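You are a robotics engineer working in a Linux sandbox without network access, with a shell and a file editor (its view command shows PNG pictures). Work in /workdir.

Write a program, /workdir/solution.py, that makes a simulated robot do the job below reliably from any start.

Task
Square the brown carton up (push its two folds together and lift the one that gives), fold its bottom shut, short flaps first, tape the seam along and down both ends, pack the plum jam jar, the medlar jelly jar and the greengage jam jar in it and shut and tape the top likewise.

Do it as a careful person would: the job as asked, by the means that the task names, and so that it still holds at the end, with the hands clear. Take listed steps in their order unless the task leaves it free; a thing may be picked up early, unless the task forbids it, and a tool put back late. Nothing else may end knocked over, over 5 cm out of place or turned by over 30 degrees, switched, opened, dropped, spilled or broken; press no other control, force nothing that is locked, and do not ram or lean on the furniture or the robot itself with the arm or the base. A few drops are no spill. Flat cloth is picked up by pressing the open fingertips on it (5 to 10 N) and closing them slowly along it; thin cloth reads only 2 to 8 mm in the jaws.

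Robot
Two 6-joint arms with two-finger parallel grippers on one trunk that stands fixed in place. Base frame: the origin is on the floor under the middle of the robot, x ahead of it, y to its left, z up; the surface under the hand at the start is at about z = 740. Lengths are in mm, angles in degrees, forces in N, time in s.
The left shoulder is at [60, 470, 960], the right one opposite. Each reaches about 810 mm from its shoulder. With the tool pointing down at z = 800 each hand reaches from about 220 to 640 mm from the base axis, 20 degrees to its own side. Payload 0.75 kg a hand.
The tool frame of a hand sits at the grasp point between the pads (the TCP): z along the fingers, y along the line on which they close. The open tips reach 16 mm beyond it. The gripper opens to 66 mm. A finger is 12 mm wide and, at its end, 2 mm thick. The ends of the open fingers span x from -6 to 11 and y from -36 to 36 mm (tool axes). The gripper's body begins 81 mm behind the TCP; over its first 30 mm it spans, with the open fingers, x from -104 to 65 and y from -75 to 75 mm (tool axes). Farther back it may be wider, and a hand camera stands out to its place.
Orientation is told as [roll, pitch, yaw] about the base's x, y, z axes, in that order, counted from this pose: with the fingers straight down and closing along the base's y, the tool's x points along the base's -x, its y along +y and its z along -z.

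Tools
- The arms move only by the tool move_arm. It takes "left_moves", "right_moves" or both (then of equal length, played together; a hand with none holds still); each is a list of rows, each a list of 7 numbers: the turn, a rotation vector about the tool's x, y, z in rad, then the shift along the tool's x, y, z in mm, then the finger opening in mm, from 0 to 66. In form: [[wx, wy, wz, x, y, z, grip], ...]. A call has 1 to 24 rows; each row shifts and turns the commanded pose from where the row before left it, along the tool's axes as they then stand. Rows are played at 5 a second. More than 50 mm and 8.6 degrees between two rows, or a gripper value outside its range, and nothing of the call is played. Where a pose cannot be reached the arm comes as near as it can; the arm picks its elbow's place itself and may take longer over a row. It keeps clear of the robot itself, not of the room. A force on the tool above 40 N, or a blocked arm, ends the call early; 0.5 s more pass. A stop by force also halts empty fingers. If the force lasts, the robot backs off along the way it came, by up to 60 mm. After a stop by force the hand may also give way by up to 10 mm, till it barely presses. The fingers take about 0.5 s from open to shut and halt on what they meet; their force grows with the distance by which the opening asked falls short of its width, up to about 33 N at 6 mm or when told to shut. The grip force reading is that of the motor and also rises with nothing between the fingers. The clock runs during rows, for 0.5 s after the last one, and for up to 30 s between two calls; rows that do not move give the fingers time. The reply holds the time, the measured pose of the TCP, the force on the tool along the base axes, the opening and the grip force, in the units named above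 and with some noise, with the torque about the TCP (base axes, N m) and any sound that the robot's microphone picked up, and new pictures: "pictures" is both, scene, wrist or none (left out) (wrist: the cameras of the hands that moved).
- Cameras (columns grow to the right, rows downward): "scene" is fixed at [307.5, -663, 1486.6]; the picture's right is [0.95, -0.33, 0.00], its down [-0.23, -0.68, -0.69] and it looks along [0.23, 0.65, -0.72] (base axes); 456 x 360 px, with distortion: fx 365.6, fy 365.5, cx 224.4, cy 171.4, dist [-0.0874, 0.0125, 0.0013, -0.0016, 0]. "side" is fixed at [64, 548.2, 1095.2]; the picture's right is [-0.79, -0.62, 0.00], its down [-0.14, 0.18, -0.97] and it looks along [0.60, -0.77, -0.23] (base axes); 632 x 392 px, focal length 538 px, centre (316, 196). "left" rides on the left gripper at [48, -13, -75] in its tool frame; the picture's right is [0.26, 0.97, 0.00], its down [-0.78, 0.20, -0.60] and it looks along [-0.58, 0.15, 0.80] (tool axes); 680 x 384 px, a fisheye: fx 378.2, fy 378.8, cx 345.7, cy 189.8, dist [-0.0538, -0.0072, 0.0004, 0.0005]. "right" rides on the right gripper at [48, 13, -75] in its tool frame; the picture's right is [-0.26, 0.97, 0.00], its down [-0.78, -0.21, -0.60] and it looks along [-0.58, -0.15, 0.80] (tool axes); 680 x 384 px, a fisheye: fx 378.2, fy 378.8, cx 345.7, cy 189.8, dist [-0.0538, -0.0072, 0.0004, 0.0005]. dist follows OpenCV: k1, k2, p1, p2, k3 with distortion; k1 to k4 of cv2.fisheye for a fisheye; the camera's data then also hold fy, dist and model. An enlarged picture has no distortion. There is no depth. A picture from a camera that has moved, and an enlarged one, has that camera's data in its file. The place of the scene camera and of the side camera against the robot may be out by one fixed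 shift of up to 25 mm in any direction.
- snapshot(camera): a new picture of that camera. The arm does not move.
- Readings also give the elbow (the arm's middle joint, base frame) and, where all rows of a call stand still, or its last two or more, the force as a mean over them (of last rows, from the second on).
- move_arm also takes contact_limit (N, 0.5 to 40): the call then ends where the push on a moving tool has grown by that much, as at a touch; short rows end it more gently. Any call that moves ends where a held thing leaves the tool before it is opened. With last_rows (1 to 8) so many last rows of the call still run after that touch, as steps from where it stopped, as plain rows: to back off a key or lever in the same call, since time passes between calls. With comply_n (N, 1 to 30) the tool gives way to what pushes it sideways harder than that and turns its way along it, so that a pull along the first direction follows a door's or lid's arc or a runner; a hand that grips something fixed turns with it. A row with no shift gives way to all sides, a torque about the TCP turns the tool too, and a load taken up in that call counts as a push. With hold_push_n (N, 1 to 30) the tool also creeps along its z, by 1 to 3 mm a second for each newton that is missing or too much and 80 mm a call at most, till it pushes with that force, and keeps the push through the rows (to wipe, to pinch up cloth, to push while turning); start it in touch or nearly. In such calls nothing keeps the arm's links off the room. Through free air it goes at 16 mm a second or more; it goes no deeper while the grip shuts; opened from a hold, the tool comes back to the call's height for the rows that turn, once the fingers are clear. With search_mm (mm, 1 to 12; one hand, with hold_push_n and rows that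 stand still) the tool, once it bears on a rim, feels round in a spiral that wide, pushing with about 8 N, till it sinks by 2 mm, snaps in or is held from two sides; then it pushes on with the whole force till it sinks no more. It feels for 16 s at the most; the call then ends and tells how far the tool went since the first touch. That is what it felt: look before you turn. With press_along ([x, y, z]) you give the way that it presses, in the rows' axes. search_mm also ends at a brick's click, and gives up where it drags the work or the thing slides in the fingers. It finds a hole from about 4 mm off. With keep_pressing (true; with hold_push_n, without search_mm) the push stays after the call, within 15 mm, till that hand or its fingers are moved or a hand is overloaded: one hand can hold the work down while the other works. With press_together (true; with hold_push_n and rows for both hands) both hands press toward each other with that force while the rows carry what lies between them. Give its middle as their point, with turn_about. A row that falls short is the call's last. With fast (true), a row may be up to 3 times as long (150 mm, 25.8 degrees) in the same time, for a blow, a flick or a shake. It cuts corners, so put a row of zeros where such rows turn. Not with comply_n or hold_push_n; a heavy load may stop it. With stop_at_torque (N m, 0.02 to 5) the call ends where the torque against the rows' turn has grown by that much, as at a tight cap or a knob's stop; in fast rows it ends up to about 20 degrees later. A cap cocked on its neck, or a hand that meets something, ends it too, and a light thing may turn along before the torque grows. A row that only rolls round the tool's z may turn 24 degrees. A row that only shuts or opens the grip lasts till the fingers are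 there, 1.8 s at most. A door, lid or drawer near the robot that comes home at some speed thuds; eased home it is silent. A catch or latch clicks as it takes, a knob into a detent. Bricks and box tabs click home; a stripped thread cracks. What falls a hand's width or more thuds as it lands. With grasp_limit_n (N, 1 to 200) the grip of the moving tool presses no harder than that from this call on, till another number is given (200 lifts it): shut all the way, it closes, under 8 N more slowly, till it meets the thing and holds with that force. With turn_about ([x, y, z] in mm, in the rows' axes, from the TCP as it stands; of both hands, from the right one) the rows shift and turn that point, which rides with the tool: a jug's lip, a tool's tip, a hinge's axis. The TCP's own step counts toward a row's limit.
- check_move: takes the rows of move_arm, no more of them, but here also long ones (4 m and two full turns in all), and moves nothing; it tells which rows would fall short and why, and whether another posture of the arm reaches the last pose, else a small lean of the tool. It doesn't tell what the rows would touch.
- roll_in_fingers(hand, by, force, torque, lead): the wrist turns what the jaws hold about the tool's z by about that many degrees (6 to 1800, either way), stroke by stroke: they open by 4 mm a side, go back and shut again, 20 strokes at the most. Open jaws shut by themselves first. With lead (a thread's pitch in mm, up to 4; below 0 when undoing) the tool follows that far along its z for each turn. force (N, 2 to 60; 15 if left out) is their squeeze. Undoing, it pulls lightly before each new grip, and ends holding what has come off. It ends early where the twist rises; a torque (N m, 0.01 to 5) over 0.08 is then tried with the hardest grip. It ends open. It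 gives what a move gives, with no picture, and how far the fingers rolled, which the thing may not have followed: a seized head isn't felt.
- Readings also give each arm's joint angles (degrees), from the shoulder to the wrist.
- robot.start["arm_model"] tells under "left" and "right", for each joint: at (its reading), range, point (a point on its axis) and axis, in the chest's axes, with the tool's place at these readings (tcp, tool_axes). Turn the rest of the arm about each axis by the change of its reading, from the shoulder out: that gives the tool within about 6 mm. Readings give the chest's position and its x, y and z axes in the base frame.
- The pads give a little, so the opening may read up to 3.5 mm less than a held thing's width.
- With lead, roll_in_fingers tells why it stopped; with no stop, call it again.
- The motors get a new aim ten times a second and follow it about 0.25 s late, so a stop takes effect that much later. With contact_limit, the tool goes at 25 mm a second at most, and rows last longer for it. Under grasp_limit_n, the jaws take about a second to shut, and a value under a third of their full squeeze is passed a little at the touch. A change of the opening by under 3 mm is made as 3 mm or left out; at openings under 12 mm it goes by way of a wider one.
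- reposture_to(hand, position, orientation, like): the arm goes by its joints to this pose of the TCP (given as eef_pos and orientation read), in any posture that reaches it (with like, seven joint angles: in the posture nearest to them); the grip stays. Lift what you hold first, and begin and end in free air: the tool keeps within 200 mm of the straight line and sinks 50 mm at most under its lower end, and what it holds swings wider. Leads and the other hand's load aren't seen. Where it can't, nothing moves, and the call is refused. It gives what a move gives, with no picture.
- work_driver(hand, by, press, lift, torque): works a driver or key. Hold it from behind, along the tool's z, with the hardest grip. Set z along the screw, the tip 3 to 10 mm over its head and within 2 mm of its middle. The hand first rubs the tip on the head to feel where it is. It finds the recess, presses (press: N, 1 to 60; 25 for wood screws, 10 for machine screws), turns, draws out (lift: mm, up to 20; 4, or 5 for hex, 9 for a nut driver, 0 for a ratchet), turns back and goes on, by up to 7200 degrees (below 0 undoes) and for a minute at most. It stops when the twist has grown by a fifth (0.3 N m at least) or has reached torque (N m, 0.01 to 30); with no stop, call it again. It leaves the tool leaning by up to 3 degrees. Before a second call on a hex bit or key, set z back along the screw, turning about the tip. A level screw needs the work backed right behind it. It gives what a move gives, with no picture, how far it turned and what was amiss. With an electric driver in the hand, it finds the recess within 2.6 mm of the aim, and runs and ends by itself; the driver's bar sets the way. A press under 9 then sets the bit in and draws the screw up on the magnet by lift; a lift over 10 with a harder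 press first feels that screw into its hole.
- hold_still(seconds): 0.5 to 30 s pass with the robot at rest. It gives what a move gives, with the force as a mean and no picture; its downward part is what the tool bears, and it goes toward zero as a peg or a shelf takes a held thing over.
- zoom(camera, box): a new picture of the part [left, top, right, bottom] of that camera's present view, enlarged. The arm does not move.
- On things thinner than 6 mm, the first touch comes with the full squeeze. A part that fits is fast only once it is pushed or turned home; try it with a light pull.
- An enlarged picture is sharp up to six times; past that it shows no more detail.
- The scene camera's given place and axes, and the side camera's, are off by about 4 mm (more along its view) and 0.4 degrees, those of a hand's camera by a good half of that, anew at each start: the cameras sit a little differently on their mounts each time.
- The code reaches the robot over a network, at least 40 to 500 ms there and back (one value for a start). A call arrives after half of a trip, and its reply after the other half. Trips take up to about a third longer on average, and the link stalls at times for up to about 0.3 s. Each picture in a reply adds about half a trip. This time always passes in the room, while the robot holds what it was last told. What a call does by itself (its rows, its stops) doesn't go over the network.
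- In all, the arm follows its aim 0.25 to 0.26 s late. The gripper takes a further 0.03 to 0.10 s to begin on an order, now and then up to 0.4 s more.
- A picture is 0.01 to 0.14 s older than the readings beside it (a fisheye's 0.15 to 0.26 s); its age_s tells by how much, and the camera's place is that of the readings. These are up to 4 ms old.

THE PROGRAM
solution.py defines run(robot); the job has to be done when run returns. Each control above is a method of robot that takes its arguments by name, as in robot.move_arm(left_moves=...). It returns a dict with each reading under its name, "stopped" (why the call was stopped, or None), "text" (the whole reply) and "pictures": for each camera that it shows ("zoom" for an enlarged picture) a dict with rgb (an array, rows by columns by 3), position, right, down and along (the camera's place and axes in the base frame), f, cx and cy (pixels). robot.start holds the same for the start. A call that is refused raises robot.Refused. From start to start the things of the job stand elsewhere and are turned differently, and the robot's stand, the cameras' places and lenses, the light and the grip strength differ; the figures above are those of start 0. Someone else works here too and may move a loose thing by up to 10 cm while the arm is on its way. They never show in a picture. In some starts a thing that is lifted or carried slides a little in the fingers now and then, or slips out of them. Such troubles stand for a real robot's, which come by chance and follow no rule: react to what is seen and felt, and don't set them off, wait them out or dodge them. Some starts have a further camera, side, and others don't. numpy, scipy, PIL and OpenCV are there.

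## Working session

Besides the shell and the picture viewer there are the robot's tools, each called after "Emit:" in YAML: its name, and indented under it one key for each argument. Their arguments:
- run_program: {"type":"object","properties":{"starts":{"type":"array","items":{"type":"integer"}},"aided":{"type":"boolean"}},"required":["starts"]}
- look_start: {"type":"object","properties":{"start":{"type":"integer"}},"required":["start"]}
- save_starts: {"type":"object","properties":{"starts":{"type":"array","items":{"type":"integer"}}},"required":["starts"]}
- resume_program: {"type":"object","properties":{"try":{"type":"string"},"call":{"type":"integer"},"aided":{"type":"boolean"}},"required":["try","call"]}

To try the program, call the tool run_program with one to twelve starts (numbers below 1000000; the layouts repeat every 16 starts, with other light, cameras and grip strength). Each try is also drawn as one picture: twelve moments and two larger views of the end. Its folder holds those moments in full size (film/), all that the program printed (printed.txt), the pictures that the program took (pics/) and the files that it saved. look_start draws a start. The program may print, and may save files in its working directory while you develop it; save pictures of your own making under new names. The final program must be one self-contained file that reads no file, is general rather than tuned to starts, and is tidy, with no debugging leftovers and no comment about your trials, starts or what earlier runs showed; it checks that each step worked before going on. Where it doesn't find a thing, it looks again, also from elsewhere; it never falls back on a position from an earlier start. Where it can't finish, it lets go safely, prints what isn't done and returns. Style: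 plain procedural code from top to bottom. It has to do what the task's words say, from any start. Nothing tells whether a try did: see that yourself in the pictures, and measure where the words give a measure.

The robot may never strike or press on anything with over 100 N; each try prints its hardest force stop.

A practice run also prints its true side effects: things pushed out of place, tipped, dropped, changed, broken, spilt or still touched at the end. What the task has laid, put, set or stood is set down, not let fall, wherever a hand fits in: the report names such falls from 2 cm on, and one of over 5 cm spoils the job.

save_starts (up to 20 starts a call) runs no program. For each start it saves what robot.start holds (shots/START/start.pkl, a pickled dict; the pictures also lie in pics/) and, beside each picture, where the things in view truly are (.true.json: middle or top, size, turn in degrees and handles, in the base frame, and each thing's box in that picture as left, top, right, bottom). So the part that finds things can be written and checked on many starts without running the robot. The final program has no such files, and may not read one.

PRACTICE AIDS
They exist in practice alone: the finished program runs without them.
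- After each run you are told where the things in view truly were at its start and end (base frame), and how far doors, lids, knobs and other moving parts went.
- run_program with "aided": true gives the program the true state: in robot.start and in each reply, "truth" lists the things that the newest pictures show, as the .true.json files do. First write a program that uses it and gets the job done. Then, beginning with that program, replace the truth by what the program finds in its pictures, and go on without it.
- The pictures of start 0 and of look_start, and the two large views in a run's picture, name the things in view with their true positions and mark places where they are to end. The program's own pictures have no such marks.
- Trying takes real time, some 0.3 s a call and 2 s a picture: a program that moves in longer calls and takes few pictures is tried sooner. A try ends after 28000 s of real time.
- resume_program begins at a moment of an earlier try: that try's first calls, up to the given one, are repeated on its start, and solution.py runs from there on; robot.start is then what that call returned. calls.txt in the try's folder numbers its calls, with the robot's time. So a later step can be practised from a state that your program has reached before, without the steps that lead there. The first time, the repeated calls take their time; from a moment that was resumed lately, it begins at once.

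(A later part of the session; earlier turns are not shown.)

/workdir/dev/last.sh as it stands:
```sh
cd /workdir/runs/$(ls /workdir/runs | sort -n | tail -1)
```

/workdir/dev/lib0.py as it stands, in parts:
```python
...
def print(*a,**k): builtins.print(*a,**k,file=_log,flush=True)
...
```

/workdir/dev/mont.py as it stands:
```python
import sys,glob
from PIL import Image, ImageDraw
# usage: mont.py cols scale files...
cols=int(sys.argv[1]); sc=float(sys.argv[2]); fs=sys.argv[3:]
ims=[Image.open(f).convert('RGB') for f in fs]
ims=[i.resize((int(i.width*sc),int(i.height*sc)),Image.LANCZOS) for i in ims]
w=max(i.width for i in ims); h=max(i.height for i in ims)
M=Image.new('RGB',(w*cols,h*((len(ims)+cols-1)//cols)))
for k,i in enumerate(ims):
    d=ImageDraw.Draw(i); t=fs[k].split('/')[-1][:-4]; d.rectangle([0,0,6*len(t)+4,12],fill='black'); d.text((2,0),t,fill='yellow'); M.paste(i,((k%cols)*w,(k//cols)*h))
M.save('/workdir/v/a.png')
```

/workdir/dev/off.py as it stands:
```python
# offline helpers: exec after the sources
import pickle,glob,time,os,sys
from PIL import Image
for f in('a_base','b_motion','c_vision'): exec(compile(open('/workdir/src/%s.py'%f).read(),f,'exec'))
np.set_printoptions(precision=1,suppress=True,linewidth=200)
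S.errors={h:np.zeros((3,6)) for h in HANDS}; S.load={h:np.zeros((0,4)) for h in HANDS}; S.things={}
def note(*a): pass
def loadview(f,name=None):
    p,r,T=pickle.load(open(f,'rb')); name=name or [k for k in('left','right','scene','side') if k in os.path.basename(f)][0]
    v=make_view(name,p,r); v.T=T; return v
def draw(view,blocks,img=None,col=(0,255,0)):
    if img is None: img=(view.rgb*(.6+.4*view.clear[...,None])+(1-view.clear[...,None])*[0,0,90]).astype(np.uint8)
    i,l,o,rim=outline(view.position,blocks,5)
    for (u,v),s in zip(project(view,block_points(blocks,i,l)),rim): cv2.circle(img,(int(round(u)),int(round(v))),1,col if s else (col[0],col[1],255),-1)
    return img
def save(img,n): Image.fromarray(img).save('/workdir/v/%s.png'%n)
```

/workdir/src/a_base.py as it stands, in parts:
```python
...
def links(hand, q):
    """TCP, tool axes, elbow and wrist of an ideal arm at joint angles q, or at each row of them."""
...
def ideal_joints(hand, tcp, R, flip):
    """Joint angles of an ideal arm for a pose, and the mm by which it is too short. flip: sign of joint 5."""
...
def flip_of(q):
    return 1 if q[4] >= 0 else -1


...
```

```bash
cd /workdir; . dev/last.sh; cut -c1-200 log.txt | sed 's/roller lag.*//' ; python3 ../../dev/mont.py 4 0.55 *_z.png; cat > /tmp/k5.py <<'EOF'
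exec(open('/workdir/dev/off.py').read())
T=[];E=[]
for f in sys.argv[1:]:
  for who,h,aim,lead,trim,q,F,push,Tq,cmd in pickle.load(open(f,'rb')):
    p,R=links(h,q+np.eye(7,6)*.01)[:2]; J=np.c_[(p[:6]-p[6])/1000,Rotation.from_matrix(R[:6]@R[6].T).as_rotvec()]/np.radians(.01)
    T.append(-J@np.r_[F,Tq]); E.append(ideal_joints(h,*cmd,flip_of(q))[0]-q)
T=np.array(T);E=np.array(E)
for j in range(6):
    k=np.polyfit(E[:,j],T[:,j],1); print(j,'K %.2f off %.2f resid %.2f range %.1f %.1f'%(*k,np.std(T[:,j]-np.polyval(k,E[:,j])),E[:,j].min(),E[:,j].max()))
EOF
python3 /tmp/k5.py servo.pkl
```

```text
(124 -55 90) roller (123 -56 -2) got (-0.3 -0.4 0.2) tw 0.05 err (0 -0 -0.2 -0.4 0.3 0)
(116 -55 90 -5) roller (119 -50 1) got (-5.1 0.8 -3.2) tw -12.9 err (0.4 0 0.9 0.1 -0.8 -0.2)
   gun c (-5.5 7.1 -0.42) rot 8.6 droop -0.56 
(116 -45 90 -5 1) roller (120 -41 -0) got (-5.4 3.3 -2.8) tw -13.3 err (0.4 -0.2 1 -0.1 -0.7 0.4)
(116 -35 90 -5 1) roller (119 -34 1) got (-5.1 1.2 -2.8) tw -13.3 err (0.4 -0.4 0.9 0.3 -0.4 -0.7)
(116 -25 90 -5 1) roller (120 -22 -1) got (-5.3 1.1 -2.8) tw -13.3 err (0.4 -0.5 1.1 -0 -0.5 -0.2)
   gun c (-3.8 7.9 -0.74) rot 8.9 droop -0.66 
(116 -6 90 -3 1.5) roller (114 -3 -3) got (-1.9 -5 -4.9) tw -8.4 err (0.3 -0.5 1 -0.2 -0.4 -1.6)
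(101 13 90 -2.5 1) roller (85 13 -4) got (0 -1.4 -0.4) tw -6.8 err (-0.8 -0.2 0.1 -0.4 -0.4 -2.4)
   gun c (-2.7 3 -1.1) rot 4.4 droop -1.5 
(92 13 90 -2 0) roller (82 14 -4) got (-0.5 -4.4 -0.9) tw -5.1 err (-0.3 -0.1 0.1 -0.6 -0.2 -1.9)
(84 12 90 -1.5 -4) roller (79 12 -0) got (-0.5 -10.8 -2) tw -2.2 err (0.1 0 -0.2 -0.5 -0 -1)
(45 12 90 -1.5 -4) roller (45 12 1) got (-1.2 -7.3 -2) tw -2.2 err (0.2 -0.2 0.2 -0.4 -0.4 0.3)
(8 12 89 -1.5 -4) roller (6 11 0) got (-0.7 -8 -1.8) tw -2.3 err (0 -0.1 0.1 -0.1 -0.2 -0.4)
   gun c (-0.75 -0.96 1.1) rot -0.56 droop 0.2 
CK mid t 463.5
0 K 0.77 off 0.35 resid 0.49 range 0.2 2.4
1 K 0.80 off -0.56 resid 1.23 range -2.8 -0.6
2 K 3.61 off 1.86 resid 0.77 range -1.3 0.0
3 K 1.18 off 0.03 resid 0.31 range -0.6 1.6
4 K 0.01 off 0.92 resid 0.75 range -0.5 0.6
5 K 0.16 off -0.04 resid 0.07 range -0.6 6.3
```

View /workdir/v/a.png

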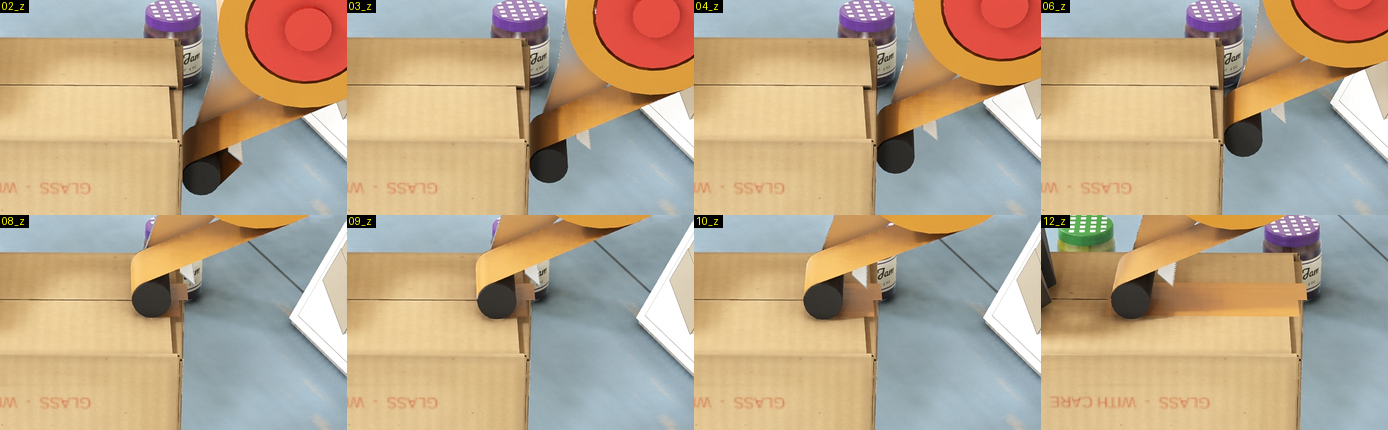

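```bash
cd /workdir; ls; ls dev src; wc -l src/* dev/*
```

```text
dev
pics
runs
shots
solution.py
src
start0
v
dev:
e1.py
e10.py
e11.py
e12.py
e13.py
e14.py
e15.py
e16.py
e17.py
e2.py
e3.py
e4.py
e5.py
e6.py
e6b.py
e7.py
e8.py
e9.py
fake.py
h.py
last.sh
lib0.py
mk.py
mont.py
off.py
ortho.py
show.sh
vis.py
x1.py
x2.py
x3.py
x4.py
x5.py
x6.py
x7.py
x8.py
xb.py
xg.py

src:
a_base.py
b_motion.py
c_vision.py
d_looking.py
   201 src/a_base.py
   268 src/b_motion.py
   271 src/c_vision.py
    66 src/d_looking.py
    18 dev/e1.py
    18 dev/e10.py
    23 dev/e11.py
    15 dev/e12.py
    22 dev/e13.py
    23 dev/e14.py
    36 dev/e15.py
    27 dev/e16.py
    41 dev/e17.py
    25 dev/e2.py
    19 dev/e3.py
    15 dev/e4.py
     6 dev/e5.py
     4 dev/e6.py
     8 dev/e6b.py
    17 dev/e7.py
    24 dev/e8.py
    18 dev/e9.py
    35 dev/fake.py
    63 dev/h.py
     1 dev/last.sh
   299 dev/lib0.py
     8 dev/mk.py
    11 dev/mont.py
    16 dev/off.py
    14 dev/ortho.py
     1 dev/show.sh
    78 dev/vis.py
    11 dev/x1.py
    23 dev/x2.py
    10 dev/x3.py
    35 dev/x4.py
    25 dev/x5.py
    24 dev/x6.py
    19 dev/x7.py
    25 dev/x8.py
    11 dev/xb.py
    20 dev/xg.py
  1894 total
```

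```bash
cd /workdir; cat src/a_base.py src/b_motion.py
```

```text
"""Sets up the brown carton, tapes its bottom, packs the three jars and tapes its top.

Lengths are in mm and angles in degrees. A pose is (p, R): the point midway between the
fingertips and the tool's axes as columns, both in the room as the calibrated arms see it.
"""
from types import SimpleNamespace

import cv2
import numpy as np
from scipy.optimize import least_squares
from scipy.spatial.transform import Rotation

X, Y, Z = np.eye(3)
HANDS = ("left", "right")
OTHER = {"left": "right", "right": "left"}
SIDE = {"left": 1, "right": -1}
TABLE = 740.0

# What the program knows as it goes: the robot, its last reply, the calibration, the things.
S = SimpleNamespace()


class Trouble(Exception):
    """A step did not work."""


# ---------------------------------------------------------------- geometry

CROSS = np.cross(np.eye(3), np.eye(3)[:, None]).reshape(3, 9)


def vec(*values):
    return np.array(values, float)


def norm(v):
    return np.sqrt(np.square(v).sum(-1))


def unit(v):
    return v / norm(v)[..., None]


def level(v):
    return v * vec(1, 1, 0)


def sin(a):
    return np.sin(np.radians(a))


def cos(a):
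    return np.cos(np.radians(a))


def azimuth(v):
    return np.degrees(np.arctan2(v[1], v[0]))


def wrap(a, period=360):
    return (a + period / 2) % period - period / 2


def turn(w):
    """The rotation matrices of rotation vectors in degrees."""
    angle = norm(w)[..., None, None] + 1e-12
    K = (w @ CROSS).reshape(w.shape[:-1] + (3, 3)) / angle
    return np.eye(3) + sin(angle) * K + (1 - cos(angle)) * K @ K


def turn_of(R):
    return Rotation.from_matrix(R).as_rotvec(degrees=True)


def heading(a):
    return vec(cos(a), sin(a), 0)


def tool_axes(z, x):
    """The tool's axes with the fingers along z and the camera as nearly toward x as can be."""
    z = unit(z)
    x = unit(x - z * (x @ z))
    return np.column_stack([x, np.cross(z, x), z])


def leaning(toward, tilt, camera):
    """The tool's axes, leaning by tilt from upright so that the hand lies toward a level direction."""
    return tool_axes(-toward * sin(tilt) - Z * cos(tilt), camera)


def moved(pose, shift):
    return pose[0] + shift, pose[1]


def between(a, b, share):
    return a[0] + (b[0] - a[0]) * share, turn(turn_of(b[1] @ a[1].T) * share) @ a[1]


def block_distance(points, block):
    """Signed distances of points from a block, given as (middle, axes, half sizes)."""
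    middle, axes, half = block
    d = np.abs((points - middle) @ axes) - half
    return norm(np.maximum(d, 0)) + np.minimum(d.max(-1), 0)


# ---------------------------------------------------------------- the arms' model

SHOULDER = {"left": vec(60, 470, 960), "right": vec(60, -470, 960)}
UPPER_ARM, FOREARM, WRIST_TO_TCP, TCP_TO_TIP = vec(60, 0, 300), 300.0, 199.8, vec(2.5, 0, 16)
JOINT_LOW, JOINT_HIGH = vec(-175, -104, 20, -175, -105, -175), vec(175, 70, 178, 175, 126, 175)
TOOL_DOWN = np.diag([-1., 1., -1.])
DECK = (vec(-110, 0, 803), np.eye(3), vec(300, 700, 30))

# Balls (x, y, z from the tips in tool axes, radius) that fill a finger and the rest of the hand.
FINGER_BALLS = np.array([(3, 1, -3, 3), (-3, 1, -3, 3), (0, 4, -14, 7), (8, 8, -30, 8), (-8, 8, -30, 8),
                         (15, 12, -48, 10), (-15, 12, -48, 10), (16, 15, -70, 13), (-16, 15, -70, 13)], float)
HAND_BALLS = np.array([(-2, y, -106, 23) for y in (-55, -20, 20, 55)] + [
    (-89, -8, -133, 27), (-89, 8, -133, 27), (-47, 0, -128, 20), (-2, 0, -146, 36), (-2, 0, -186, 34),
    (-2, 0, -216, 36), (52, 13, -94, 14), (33, 13, -98, 9)], float)


def links(hand, q):
    """TCP, tool axes, elbow and wrist of an ideal arm at joint angles q, or at each row of them."""
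    q1, q2, q3, q4, q5, q6 = np.moveaxis(q, -1, 0)[..., None]
    s = -SIDE[hand]
    R = turn(Z * s * q1)
    elbow = SHOULDER[hand] + R @ turn(Y * q2) @ UPPER_ARM
    R = R @ turn(Y * (q2 + q3 - 90))
    wrist = elbow + R[..., 0] * FOREARM
    R = R @ turn(X * s * q4) @ turn(Y * q5) @ turn(X * s * q6) @ turn(Y * 90)
    return wrist + R[..., 2] * WRIST_TO_TCP, R, elbow, wrist


def ideal_joints(hand, tcp, R, flip):
    """Joint angles of an ideal arm for a pose, and the mm by which it is too short. flip: sign of joint 5."""
    s = -SIDE[hand]
    w = tcp - R[:, 2] * WRIST_TO_TCP - SHOULDER[hand]
    a, b = norm(UPPER_ARM), FOREARM
    d = np.clip(norm(w), 30, a + b - 1)
    crank = np.degrees(np.arctan2(UPPER_ARM[0], UPPER_ARM[2]))
    q2 = np.degrees(np.arctan2(norm(w[:2]), w[2]) - np.arccos((a * a + d * d - b * b) / (2 * a * d))) - crank
    q3 = 180 - np.degrees(np.arccos((a * a + b * b - d * d) / (2 * a * b))) + crank
    M = (turn(Z * azimuth(w)) @ turn(Y * (q2 + q3 - 90))).T @ R @ turn(Y * -90)
    q5 = flip * np.degrees(np.arccos(np.clip(M[0, 0], -1, 1)))
    q4, q6 = azimuth(flip * vec(-M[2, 0], M[1, 0])), azimuth(flip * vec(M[0, 2], M[0, 1]))
    return vec(s * azimuth(w), q2, q3, s * q4, q5, s * q6), norm(w) - d


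def true_pose(hand, q, errors=None):
    """Where the fingertips are at joint readings q.

    An arm's errors are three rows: joint offsets, the shift and turn of its base, those of its camera.
    """
    errors = S.errors[hand] if errors is None else errors
    tcp, R = links(hand, q + errors[0])[:2]
    W = turn(errors[1, 3:])
    return SHOULDER[hand] + (tcp + R @ TCP_TO_TIP - SHOULDER[hand]) @ W.T + errors[1, :3], W @ R


def joints_for(hand, pose, flip):
    """Joint readings that put the fingertips at a pose, and the room left to the nearest limit."""
    errors = S.errors[hand]
    W = turn(errors[1, 3:]).T
    tcp = SHOULDER[hand] + W @ (pose[0] - pose[1] @ TCP_TO_TIP - errors[1, :3] - SHOULDER[hand])
    q, short = ideal_joints(hand, tcp, W @ pose[1], flip)
    q = q - errors[0]
    return q, min((q - JOINT_LOW).min(), (JOINT_HIGH - q).min(), flip * q[4] - 3) - abs(short)


def flip_of(q):
    return 1 if q[4] >= 0 else -1


def carried(balls, pose):
    """Balls given in tool axes, in the room."""
    centres = balls[:, :3] @ np.swapaxes(pose[1], -1, -2) + pose[0][..., None, :]
    return np.concatenate([centres, np.broadcast_to(balls[:, 3:], centres.shape[:-1] + (1,))], -1)


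def hand_balls(hand, opening):
    finger = FINGER_BALLS + vec(0, opening / 2, 0, 0)
    return np.vstack([finger, finger * vec(1, -1, 1, 1), HAND_BALLS * vec(1, -SIDE[hand], 1, 1)])


def arm_balls(hand, q, opening):
    """Balls that fill the fingers, the hand, the arm and what it carries."""
    _, _, elbow, wrist = links(hand, q + S.errors[hand][0])
    arm = [wrist + (elbow - wrist) * t for t in np.linspace(.12, 1, 7)]
    arm = np.stack(arm + [elbow + (SHOULDER[hand] - elbow) * t for t in (.2, .4, .6)], -2)
    pose = true_pose(hand, q)
    return np.concatenate([carried(hand_balls(hand, opening), pose), np.insert(arm, 3, 34, -1),
                           carried(S.load[hand], pose)], -2)


def ball_gap(a, b):
    return (norm(a[..., None, :3] - b[..., None, :, :3]) - a[..., None, 3] - b[..., None, :, 3]).min((-1, -2))


def block_gap(balls, blocks):
    return np.min([(block_distance(balls[..., :3], b) - balls[..., 3]).min(-1) for b in blocks], 0)


# ---------------------------------------------------------------- readings

def read_pose(reply, hand):
    """The TCP's pose as the motors tell it."""
    R = Rotation.from_euler("xyz", reply[hand + "_orientation"], degrees=True).as_matrix() @ TOOL_DOWN
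    return np.array(reply[hand + "_eef_pos"], float), R


def read_joints(reply, hand):
    coarse = np.delete(np.array(reply[hand + "_joint angles"], float), 2)
    fine = ideal_joints(hand, *read_pose(reply, hand), flip_of(coarse))[0]
    return np.r_[np.clip(fine[:3], coarse[:3] - .05, coarse[:3] + .05), coarse[3:]]


def take(reply):
    S.reply = reply
    S.joints = {hand: read_joints(reply, hand) for hand in HANDS}
    return reply


def where(hand):
    return true_pose(hand, S.joints[hand])


def aimed(hand):
    return true_pose(hand, S.aim[hand])


def lag(hand):
    """How far the fingertips are from where they are told to be."""
    return where(hand)[0] - aimed(hand)[0]


def width(hand):
    return S.reply[hand + "_gripper_width"]


def wait(seconds):
    take(S.robot.hold_still(seconds=seconds))


# ---------------------------------------------------------------- moving

JOINT_FRICTION, JOINT_STIFFNESS = vec(.1, .55, .45, .28, .22, .17), vec(1.25, 4.6, 4, 1.2, 1.2, .2)
STILL = np.zeros(3)


def strain(hand, q, force, point):
    """How far the joints must be ordered on to exert a force at a point given in tool axes."""
    p, R = true_pose(hand, q + np.eye(7, 6) * .1)
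    places = p + R @ point
    return (places[:6] - places[6]) @ force / np.radians(.1) / 1000 / JOINT_STIFFNESS


def command_for(hand, q):
    """The order that brings the joints to q in spite of their friction, their sag and what they bear."""
    S.lead[hand] = np.clip(S.lead[hand] + (q - S.aim[hand]) / .2, -1, 1)
    S.aim[hand] = q
    sag = vec(0, .7 * sin(q[1] + 11) + .9 * sin(q[1] + q[2]) - .35, .45 * sin(q[1] + q[2]), 0, 0, 0)
    if S.weight[hand]:
        sag -= strain(hand, q, Z * S.weight[hand], S.load[hand][:, :3].mean(0))
    return q + S.lead[hand] * JOINT_FRICTION + S.trim[hand] - sag + strain(hand, q, S.push[hand], S.point[hand])


def start_afresh(hand):
    """Takes the place where the arm stands as its aim."""
    S.aim[hand], S.command[hand] = S.joints[hand], links(hand, S.joints[hand])[:2]
    S.lead[hand], S.trim[hand], S.push[hand], S.unsure[hand] = np.zeros(6), np.zeros(6), STILL, True


def reposture(hand, q):
    tcp, R = links(hand, q)[:2]
    angles = Rotation.from_matrix(R @ TOOL_DOWN).as_euler("xyz", degrees=True)
    take(S.robot.reposture_to(hand=hand, position=tcp.tolist(), orientation=angles.tolist(), like=np.insert(q, 2, 0).tolist()))
    S.aim[hand], S.command[hand], S.unsure[hand] = q, (tcp, R), False


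def play(track, **options):
    """Plays a track: for each row, by hand, joint angles, an opening and a push. Tells whether it ran to its end."""
    rows = {hand: [] for hand in track[0]}
    for step in track:
        old = dict(S.command)
        for hand, (q, S.opening[hand], S.push[hand]) in step.items():
            S.command[hand] = links(hand, command_for(hand, q))[:2]
        parts = int(max(max(norm(S.command[h][0] - old[h][0]) / 49, norm(turn_of(S.command[h][1] @ old[h][1].T)) / 8.4)
                        for h in step)) + 1
        for hand in step:
            poses = [between(old[hand], S.command[hand], k / parts) for k in range(parts + 1)]
            rows[hand] += [[*np.radians(turn_of(a[1].T @ b[1])).tolist(), *((b[0] - a[0]) @ a[1]).tolist(), float(S.opening[hand])]
                           for a, b in zip(poses, poses[1:])]
    count = len(next(iter(rows.values())))
    for part in np.array_split(np.arange(count), (count + 23) // 24):
        reply = take(S.robot.move_arm(**{h + "_moves": [r[i] for i in part] for h, r in rows.items()}, **options))
        if reply["stopped"] or "out of reach" in reply["text"]:
            note("STOP", reply["stopped"] or [t for t in reply["text"].split("\n") if "out of reach" in t])  #D
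            for hand in HANDS if reply["stopped"] else rows:
                start_afresh(hand)
            return False
    return True


def goal(hand, pose=None, opening=None, push=None):
    """A waypoint: a hand's pose, opening and the force that it exerts. What is left out stays."""
    return {hand: (pose, opening, push)}


def glide(*waypoints, speed=20, spin=5, **options):
    """Moves the fingertips along straight lines. speed and spin are the most mm and degrees of a row."""
    hands = [h for h in HANDS if any(h in w for w in waypoints)]
    now, track = {h: (aimed(h), S.opening[h], S.push[h]) for h in hands}, []
    for waypoint in waypoints:
        then = {h: [old if new is None else new for old, new in zip(now[h], waypoint.get(h, now[h]))] for h in hands}
        count = int(max(max(norm(then[h][0][0] - now[h][0][0]) / speed, norm(then[h][2] - now[h][2]) / 2.5,
                            norm(turn_of(then[h][0][1] @ now[h][0][1].T)) / spin) for h in hands) + .99)
        for share in np.linspace(0, 1, max(count, 1) + 1)[1:]:
            found = {h: joints_for(h, between(now[h][0], then[h][0], share), flip_of(S.aim[h])) for h in hands}
            last = {h: track[-1][h][0] if track else S.aim[h] for h in hands}
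            if any(room < 0 or np.abs(q - last[h]).max() > 90 for h, (q, room) in found.items()):
                note("REACH", found)  #D
                raise Trouble("a move is out of the arm's reach")
            track.append({h: (found[h][0], then[h][1], now[h][2] + (then[h][2] - now[h][2]) * share) for h in hands})
        now = then
    return play(track, **options)


def go(hand, *poses, **options):
    return glide(*[goal(hand, pose) for pose in poses], **options)


def shift(hand, by, **options):
    return go(hand, moved(aimed(hand), by), **options)


def grip(hand, opening, **options):
    return glide(*[goal(hand, opening=opening)] * 2, **options)


def correct(hand, most, gain=.9, way=None):
    """Trims a hand's orders by what it falls short of its aim, but not the way it pushes. Returns that, in mm."""
    p, R = where(hand)
    way = S.push[hand] / (norm(S.push[hand]) + 1e-9) if way is None else way
    off = lag(hand) + (R - aimed(hand)[1]) @ S.point[hand]
    short = S.aim[hand] - joints_for(hand, (p - way * (off @ way), R), flip_of(S.aim[hand]))[0]
    off = norm(off - way * (off @ way))
    if off > 1.5:
        S.trim[hand] = np.clip(S.trim[hand] + short * gain, -most, most)
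        S.lead[hand] = np.clip(S.lead[hand] + short / .1, -1, 1)
    return off


def settle(*hands, most=2):
    """Trims the orders, by at most so many degrees, till the hands stand where they are aimed."""
    for _ in range(3):
        off = [goal(h) for h in hands if correct(h, most) > 1.5]
        if not off:
            return
        glide(*[dict(item for waypoint in off for item in waypoint.items())] * 2)


def force_through(*waypoints, **options):
    """Moves along waypoints against a load, trimming the orders at each."""
    for waypoint in waypoints:
        if not glide(waypoint, **options):
            return False
        for hand in waypoint:
            correct(hand, vec(7, 3, 3, 4, 6, 4), .7)
    return True


# ---------------------------------------------------------------- finding a way

FIXED = [DECK, (vec(0, 0, TABLE - 50), np.eye(3), vec(2000, 2000, 50)), (vec(-220, 0, 1200), np.eye(3), vec(110, 150, 400))] + [
    (p - Z * 60, np.eye(3), vec(60, 80, 80)) for p in SHOULDER.values()]
PACE = vec(6, 5, 6, 9, 8, 12)
REST = vec(10, -25, 85, 0, 95, 10)


def obstacles(*but):
    return FIXED + [block for name, blocks in S.things.items() if name not in but for block in blocks]


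def clearance(hand, q, opening, blocks, other=None):
    """The gap between an arm at q and the blocks or the other arm."""
    balls = arm_balls(hand, q, opening)
    other = arm_balls(OTHER[hand], S.aim[OTHER[hand]], S.opening[OTHER[hand]]) if other is None else other
    return np.minimum(block_gap(balls, blocks), ball_gap(balls, other) - 12)


def joint_line(a, b, pace=PACE):
    return np.linspace(a, b, int(np.abs((b - a) / pace).max()) + 2)[1:]


def find_way(hand, goal, opening):
    """Corners of a free path of the joints, found by growing two random trees toward each other."""
    blocks, start = obstacles(), S.aim[hand]
    ends = np.array([start, goal])
    snug = np.minimum(clearance(hand, ends, opening, blocks), 22) - 2

    def free(a, b):
        q = joint_line(a, b, PACE / 4)
        away = np.abs((q[:, None] - ends) / PACE).max(-1)
        return (clearance(hand, q, opening, blocks) > np.minimum((snug + 4 * away).min(1), 20)).all()

    trees, random = [[[start]], [[goal]]], np.random.default_rng(1)
    way = [start, goal] if free(start, goal) else None
    for attempt in range(1500):
        if way:
            break
        mine, theirs = trees[attempt % 2], trees[1 - attempt % 2]
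        middle = start + (goal - start) * random.random()
        target = middle + (REST - middle) * random.random() * vec(1, 1, 1, .3, .3, .3) + random.normal(size=6) * PACE * 3
        branch = min(mine, key=lambda b: norm((b[-1] - target) / PACE))
        new = joint_line(branch[-1], np.clip(target, JOINT_LOW + 4, JOINT_HIGH - 4), PACE * random.uniform(1, 6))[0]
        if abs(new[4]) > 12 and free(branch[-1], new):
            mine.append(branch + [new])
            other = min(theirs, key=lambda b: norm((b[-1] - new) / PACE))
            if free(new, other[-1]):
                way = (mine[-1] + other[::-1])[::1 if attempt % 2 == 0 else -1]
    if not way:
        raise Trouble("no free way for the %s arm" % hand)
    corners = [0]
    while corners[-1] < len(way) - 1:
        here = corners[-1]
        corners.append(next(k for k in range(len(way) - 1, here, -1) if k == here + 1 or free(way[here], way[k])))
    return [way[k] for k in corners]


def travel(hand, q, opening=None, pace=1.0):
    """Takes an arm through free air to joint angles q."""
    opening = S.opening[hand] if opening is None else opening
    for _ in range(2):
        if S.unsure[hand]:
            reposture(hand, S.joints[hand])
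        S.trim[hand] = np.zeros(6)
        corners = find_way(hand, q, max(opening, S.opening[hand]))
        steps = np.vstack([joint_line(a, b, PACE * pace) for a, b in zip(corners, corners[1:])])
        steps = steps[np.abs(steps[:, 4]) > min(6, abs(q[4]) - .1)]
        flips = np.flatnonzero(np.diff(np.sign(np.r_[S.aim[hand][4], steps[:, 4]])))
        for k, part in enumerate(np.split(steps, flips)):
            if k:
                reposture(hand, part[0])
            if len(part) and not play([{hand: (step, opening, STILL)} for step in part]):
                break
        else:
            return
    raise Trouble("the %s arm was stopped on its way" % hand)


def posture(hand, ways, opening=66, but=(), other=None):
    """Of several ways, each a list of poses, the one that the arm follows with most room.

    Returns its number and the joint angles at its first pose.
    """
    best, blocks = (-1e9, None, None), [b for b in obstacles(*but) if b is not FIXED[1]]
    for number, poses in enumerate(ways):
        for flip in (1, -1):
            q, room = map(np.array, zip(*[joints_for(hand, pose, flip) for pose in poses]))
            if room.min() < 1 or np.abs(np.diff(q, axis=0)).max(initial=0) > 100:
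                continue
            gap = clearance(hand, q, opening, blocks, other).min()
            score = min(room.min(), 15) + 2 * min(gap, 12) - .01 * np.abs(q[0] - S.aim[hand]).sum()
            best = max(best, (score, number, q[0]), key=lambda b: b[0])
    if best[1] is None:
        raise Trouble("the %s arm cannot reach" % hand)
    note("posture", hand, *best)  #D
    return best[1:]
```

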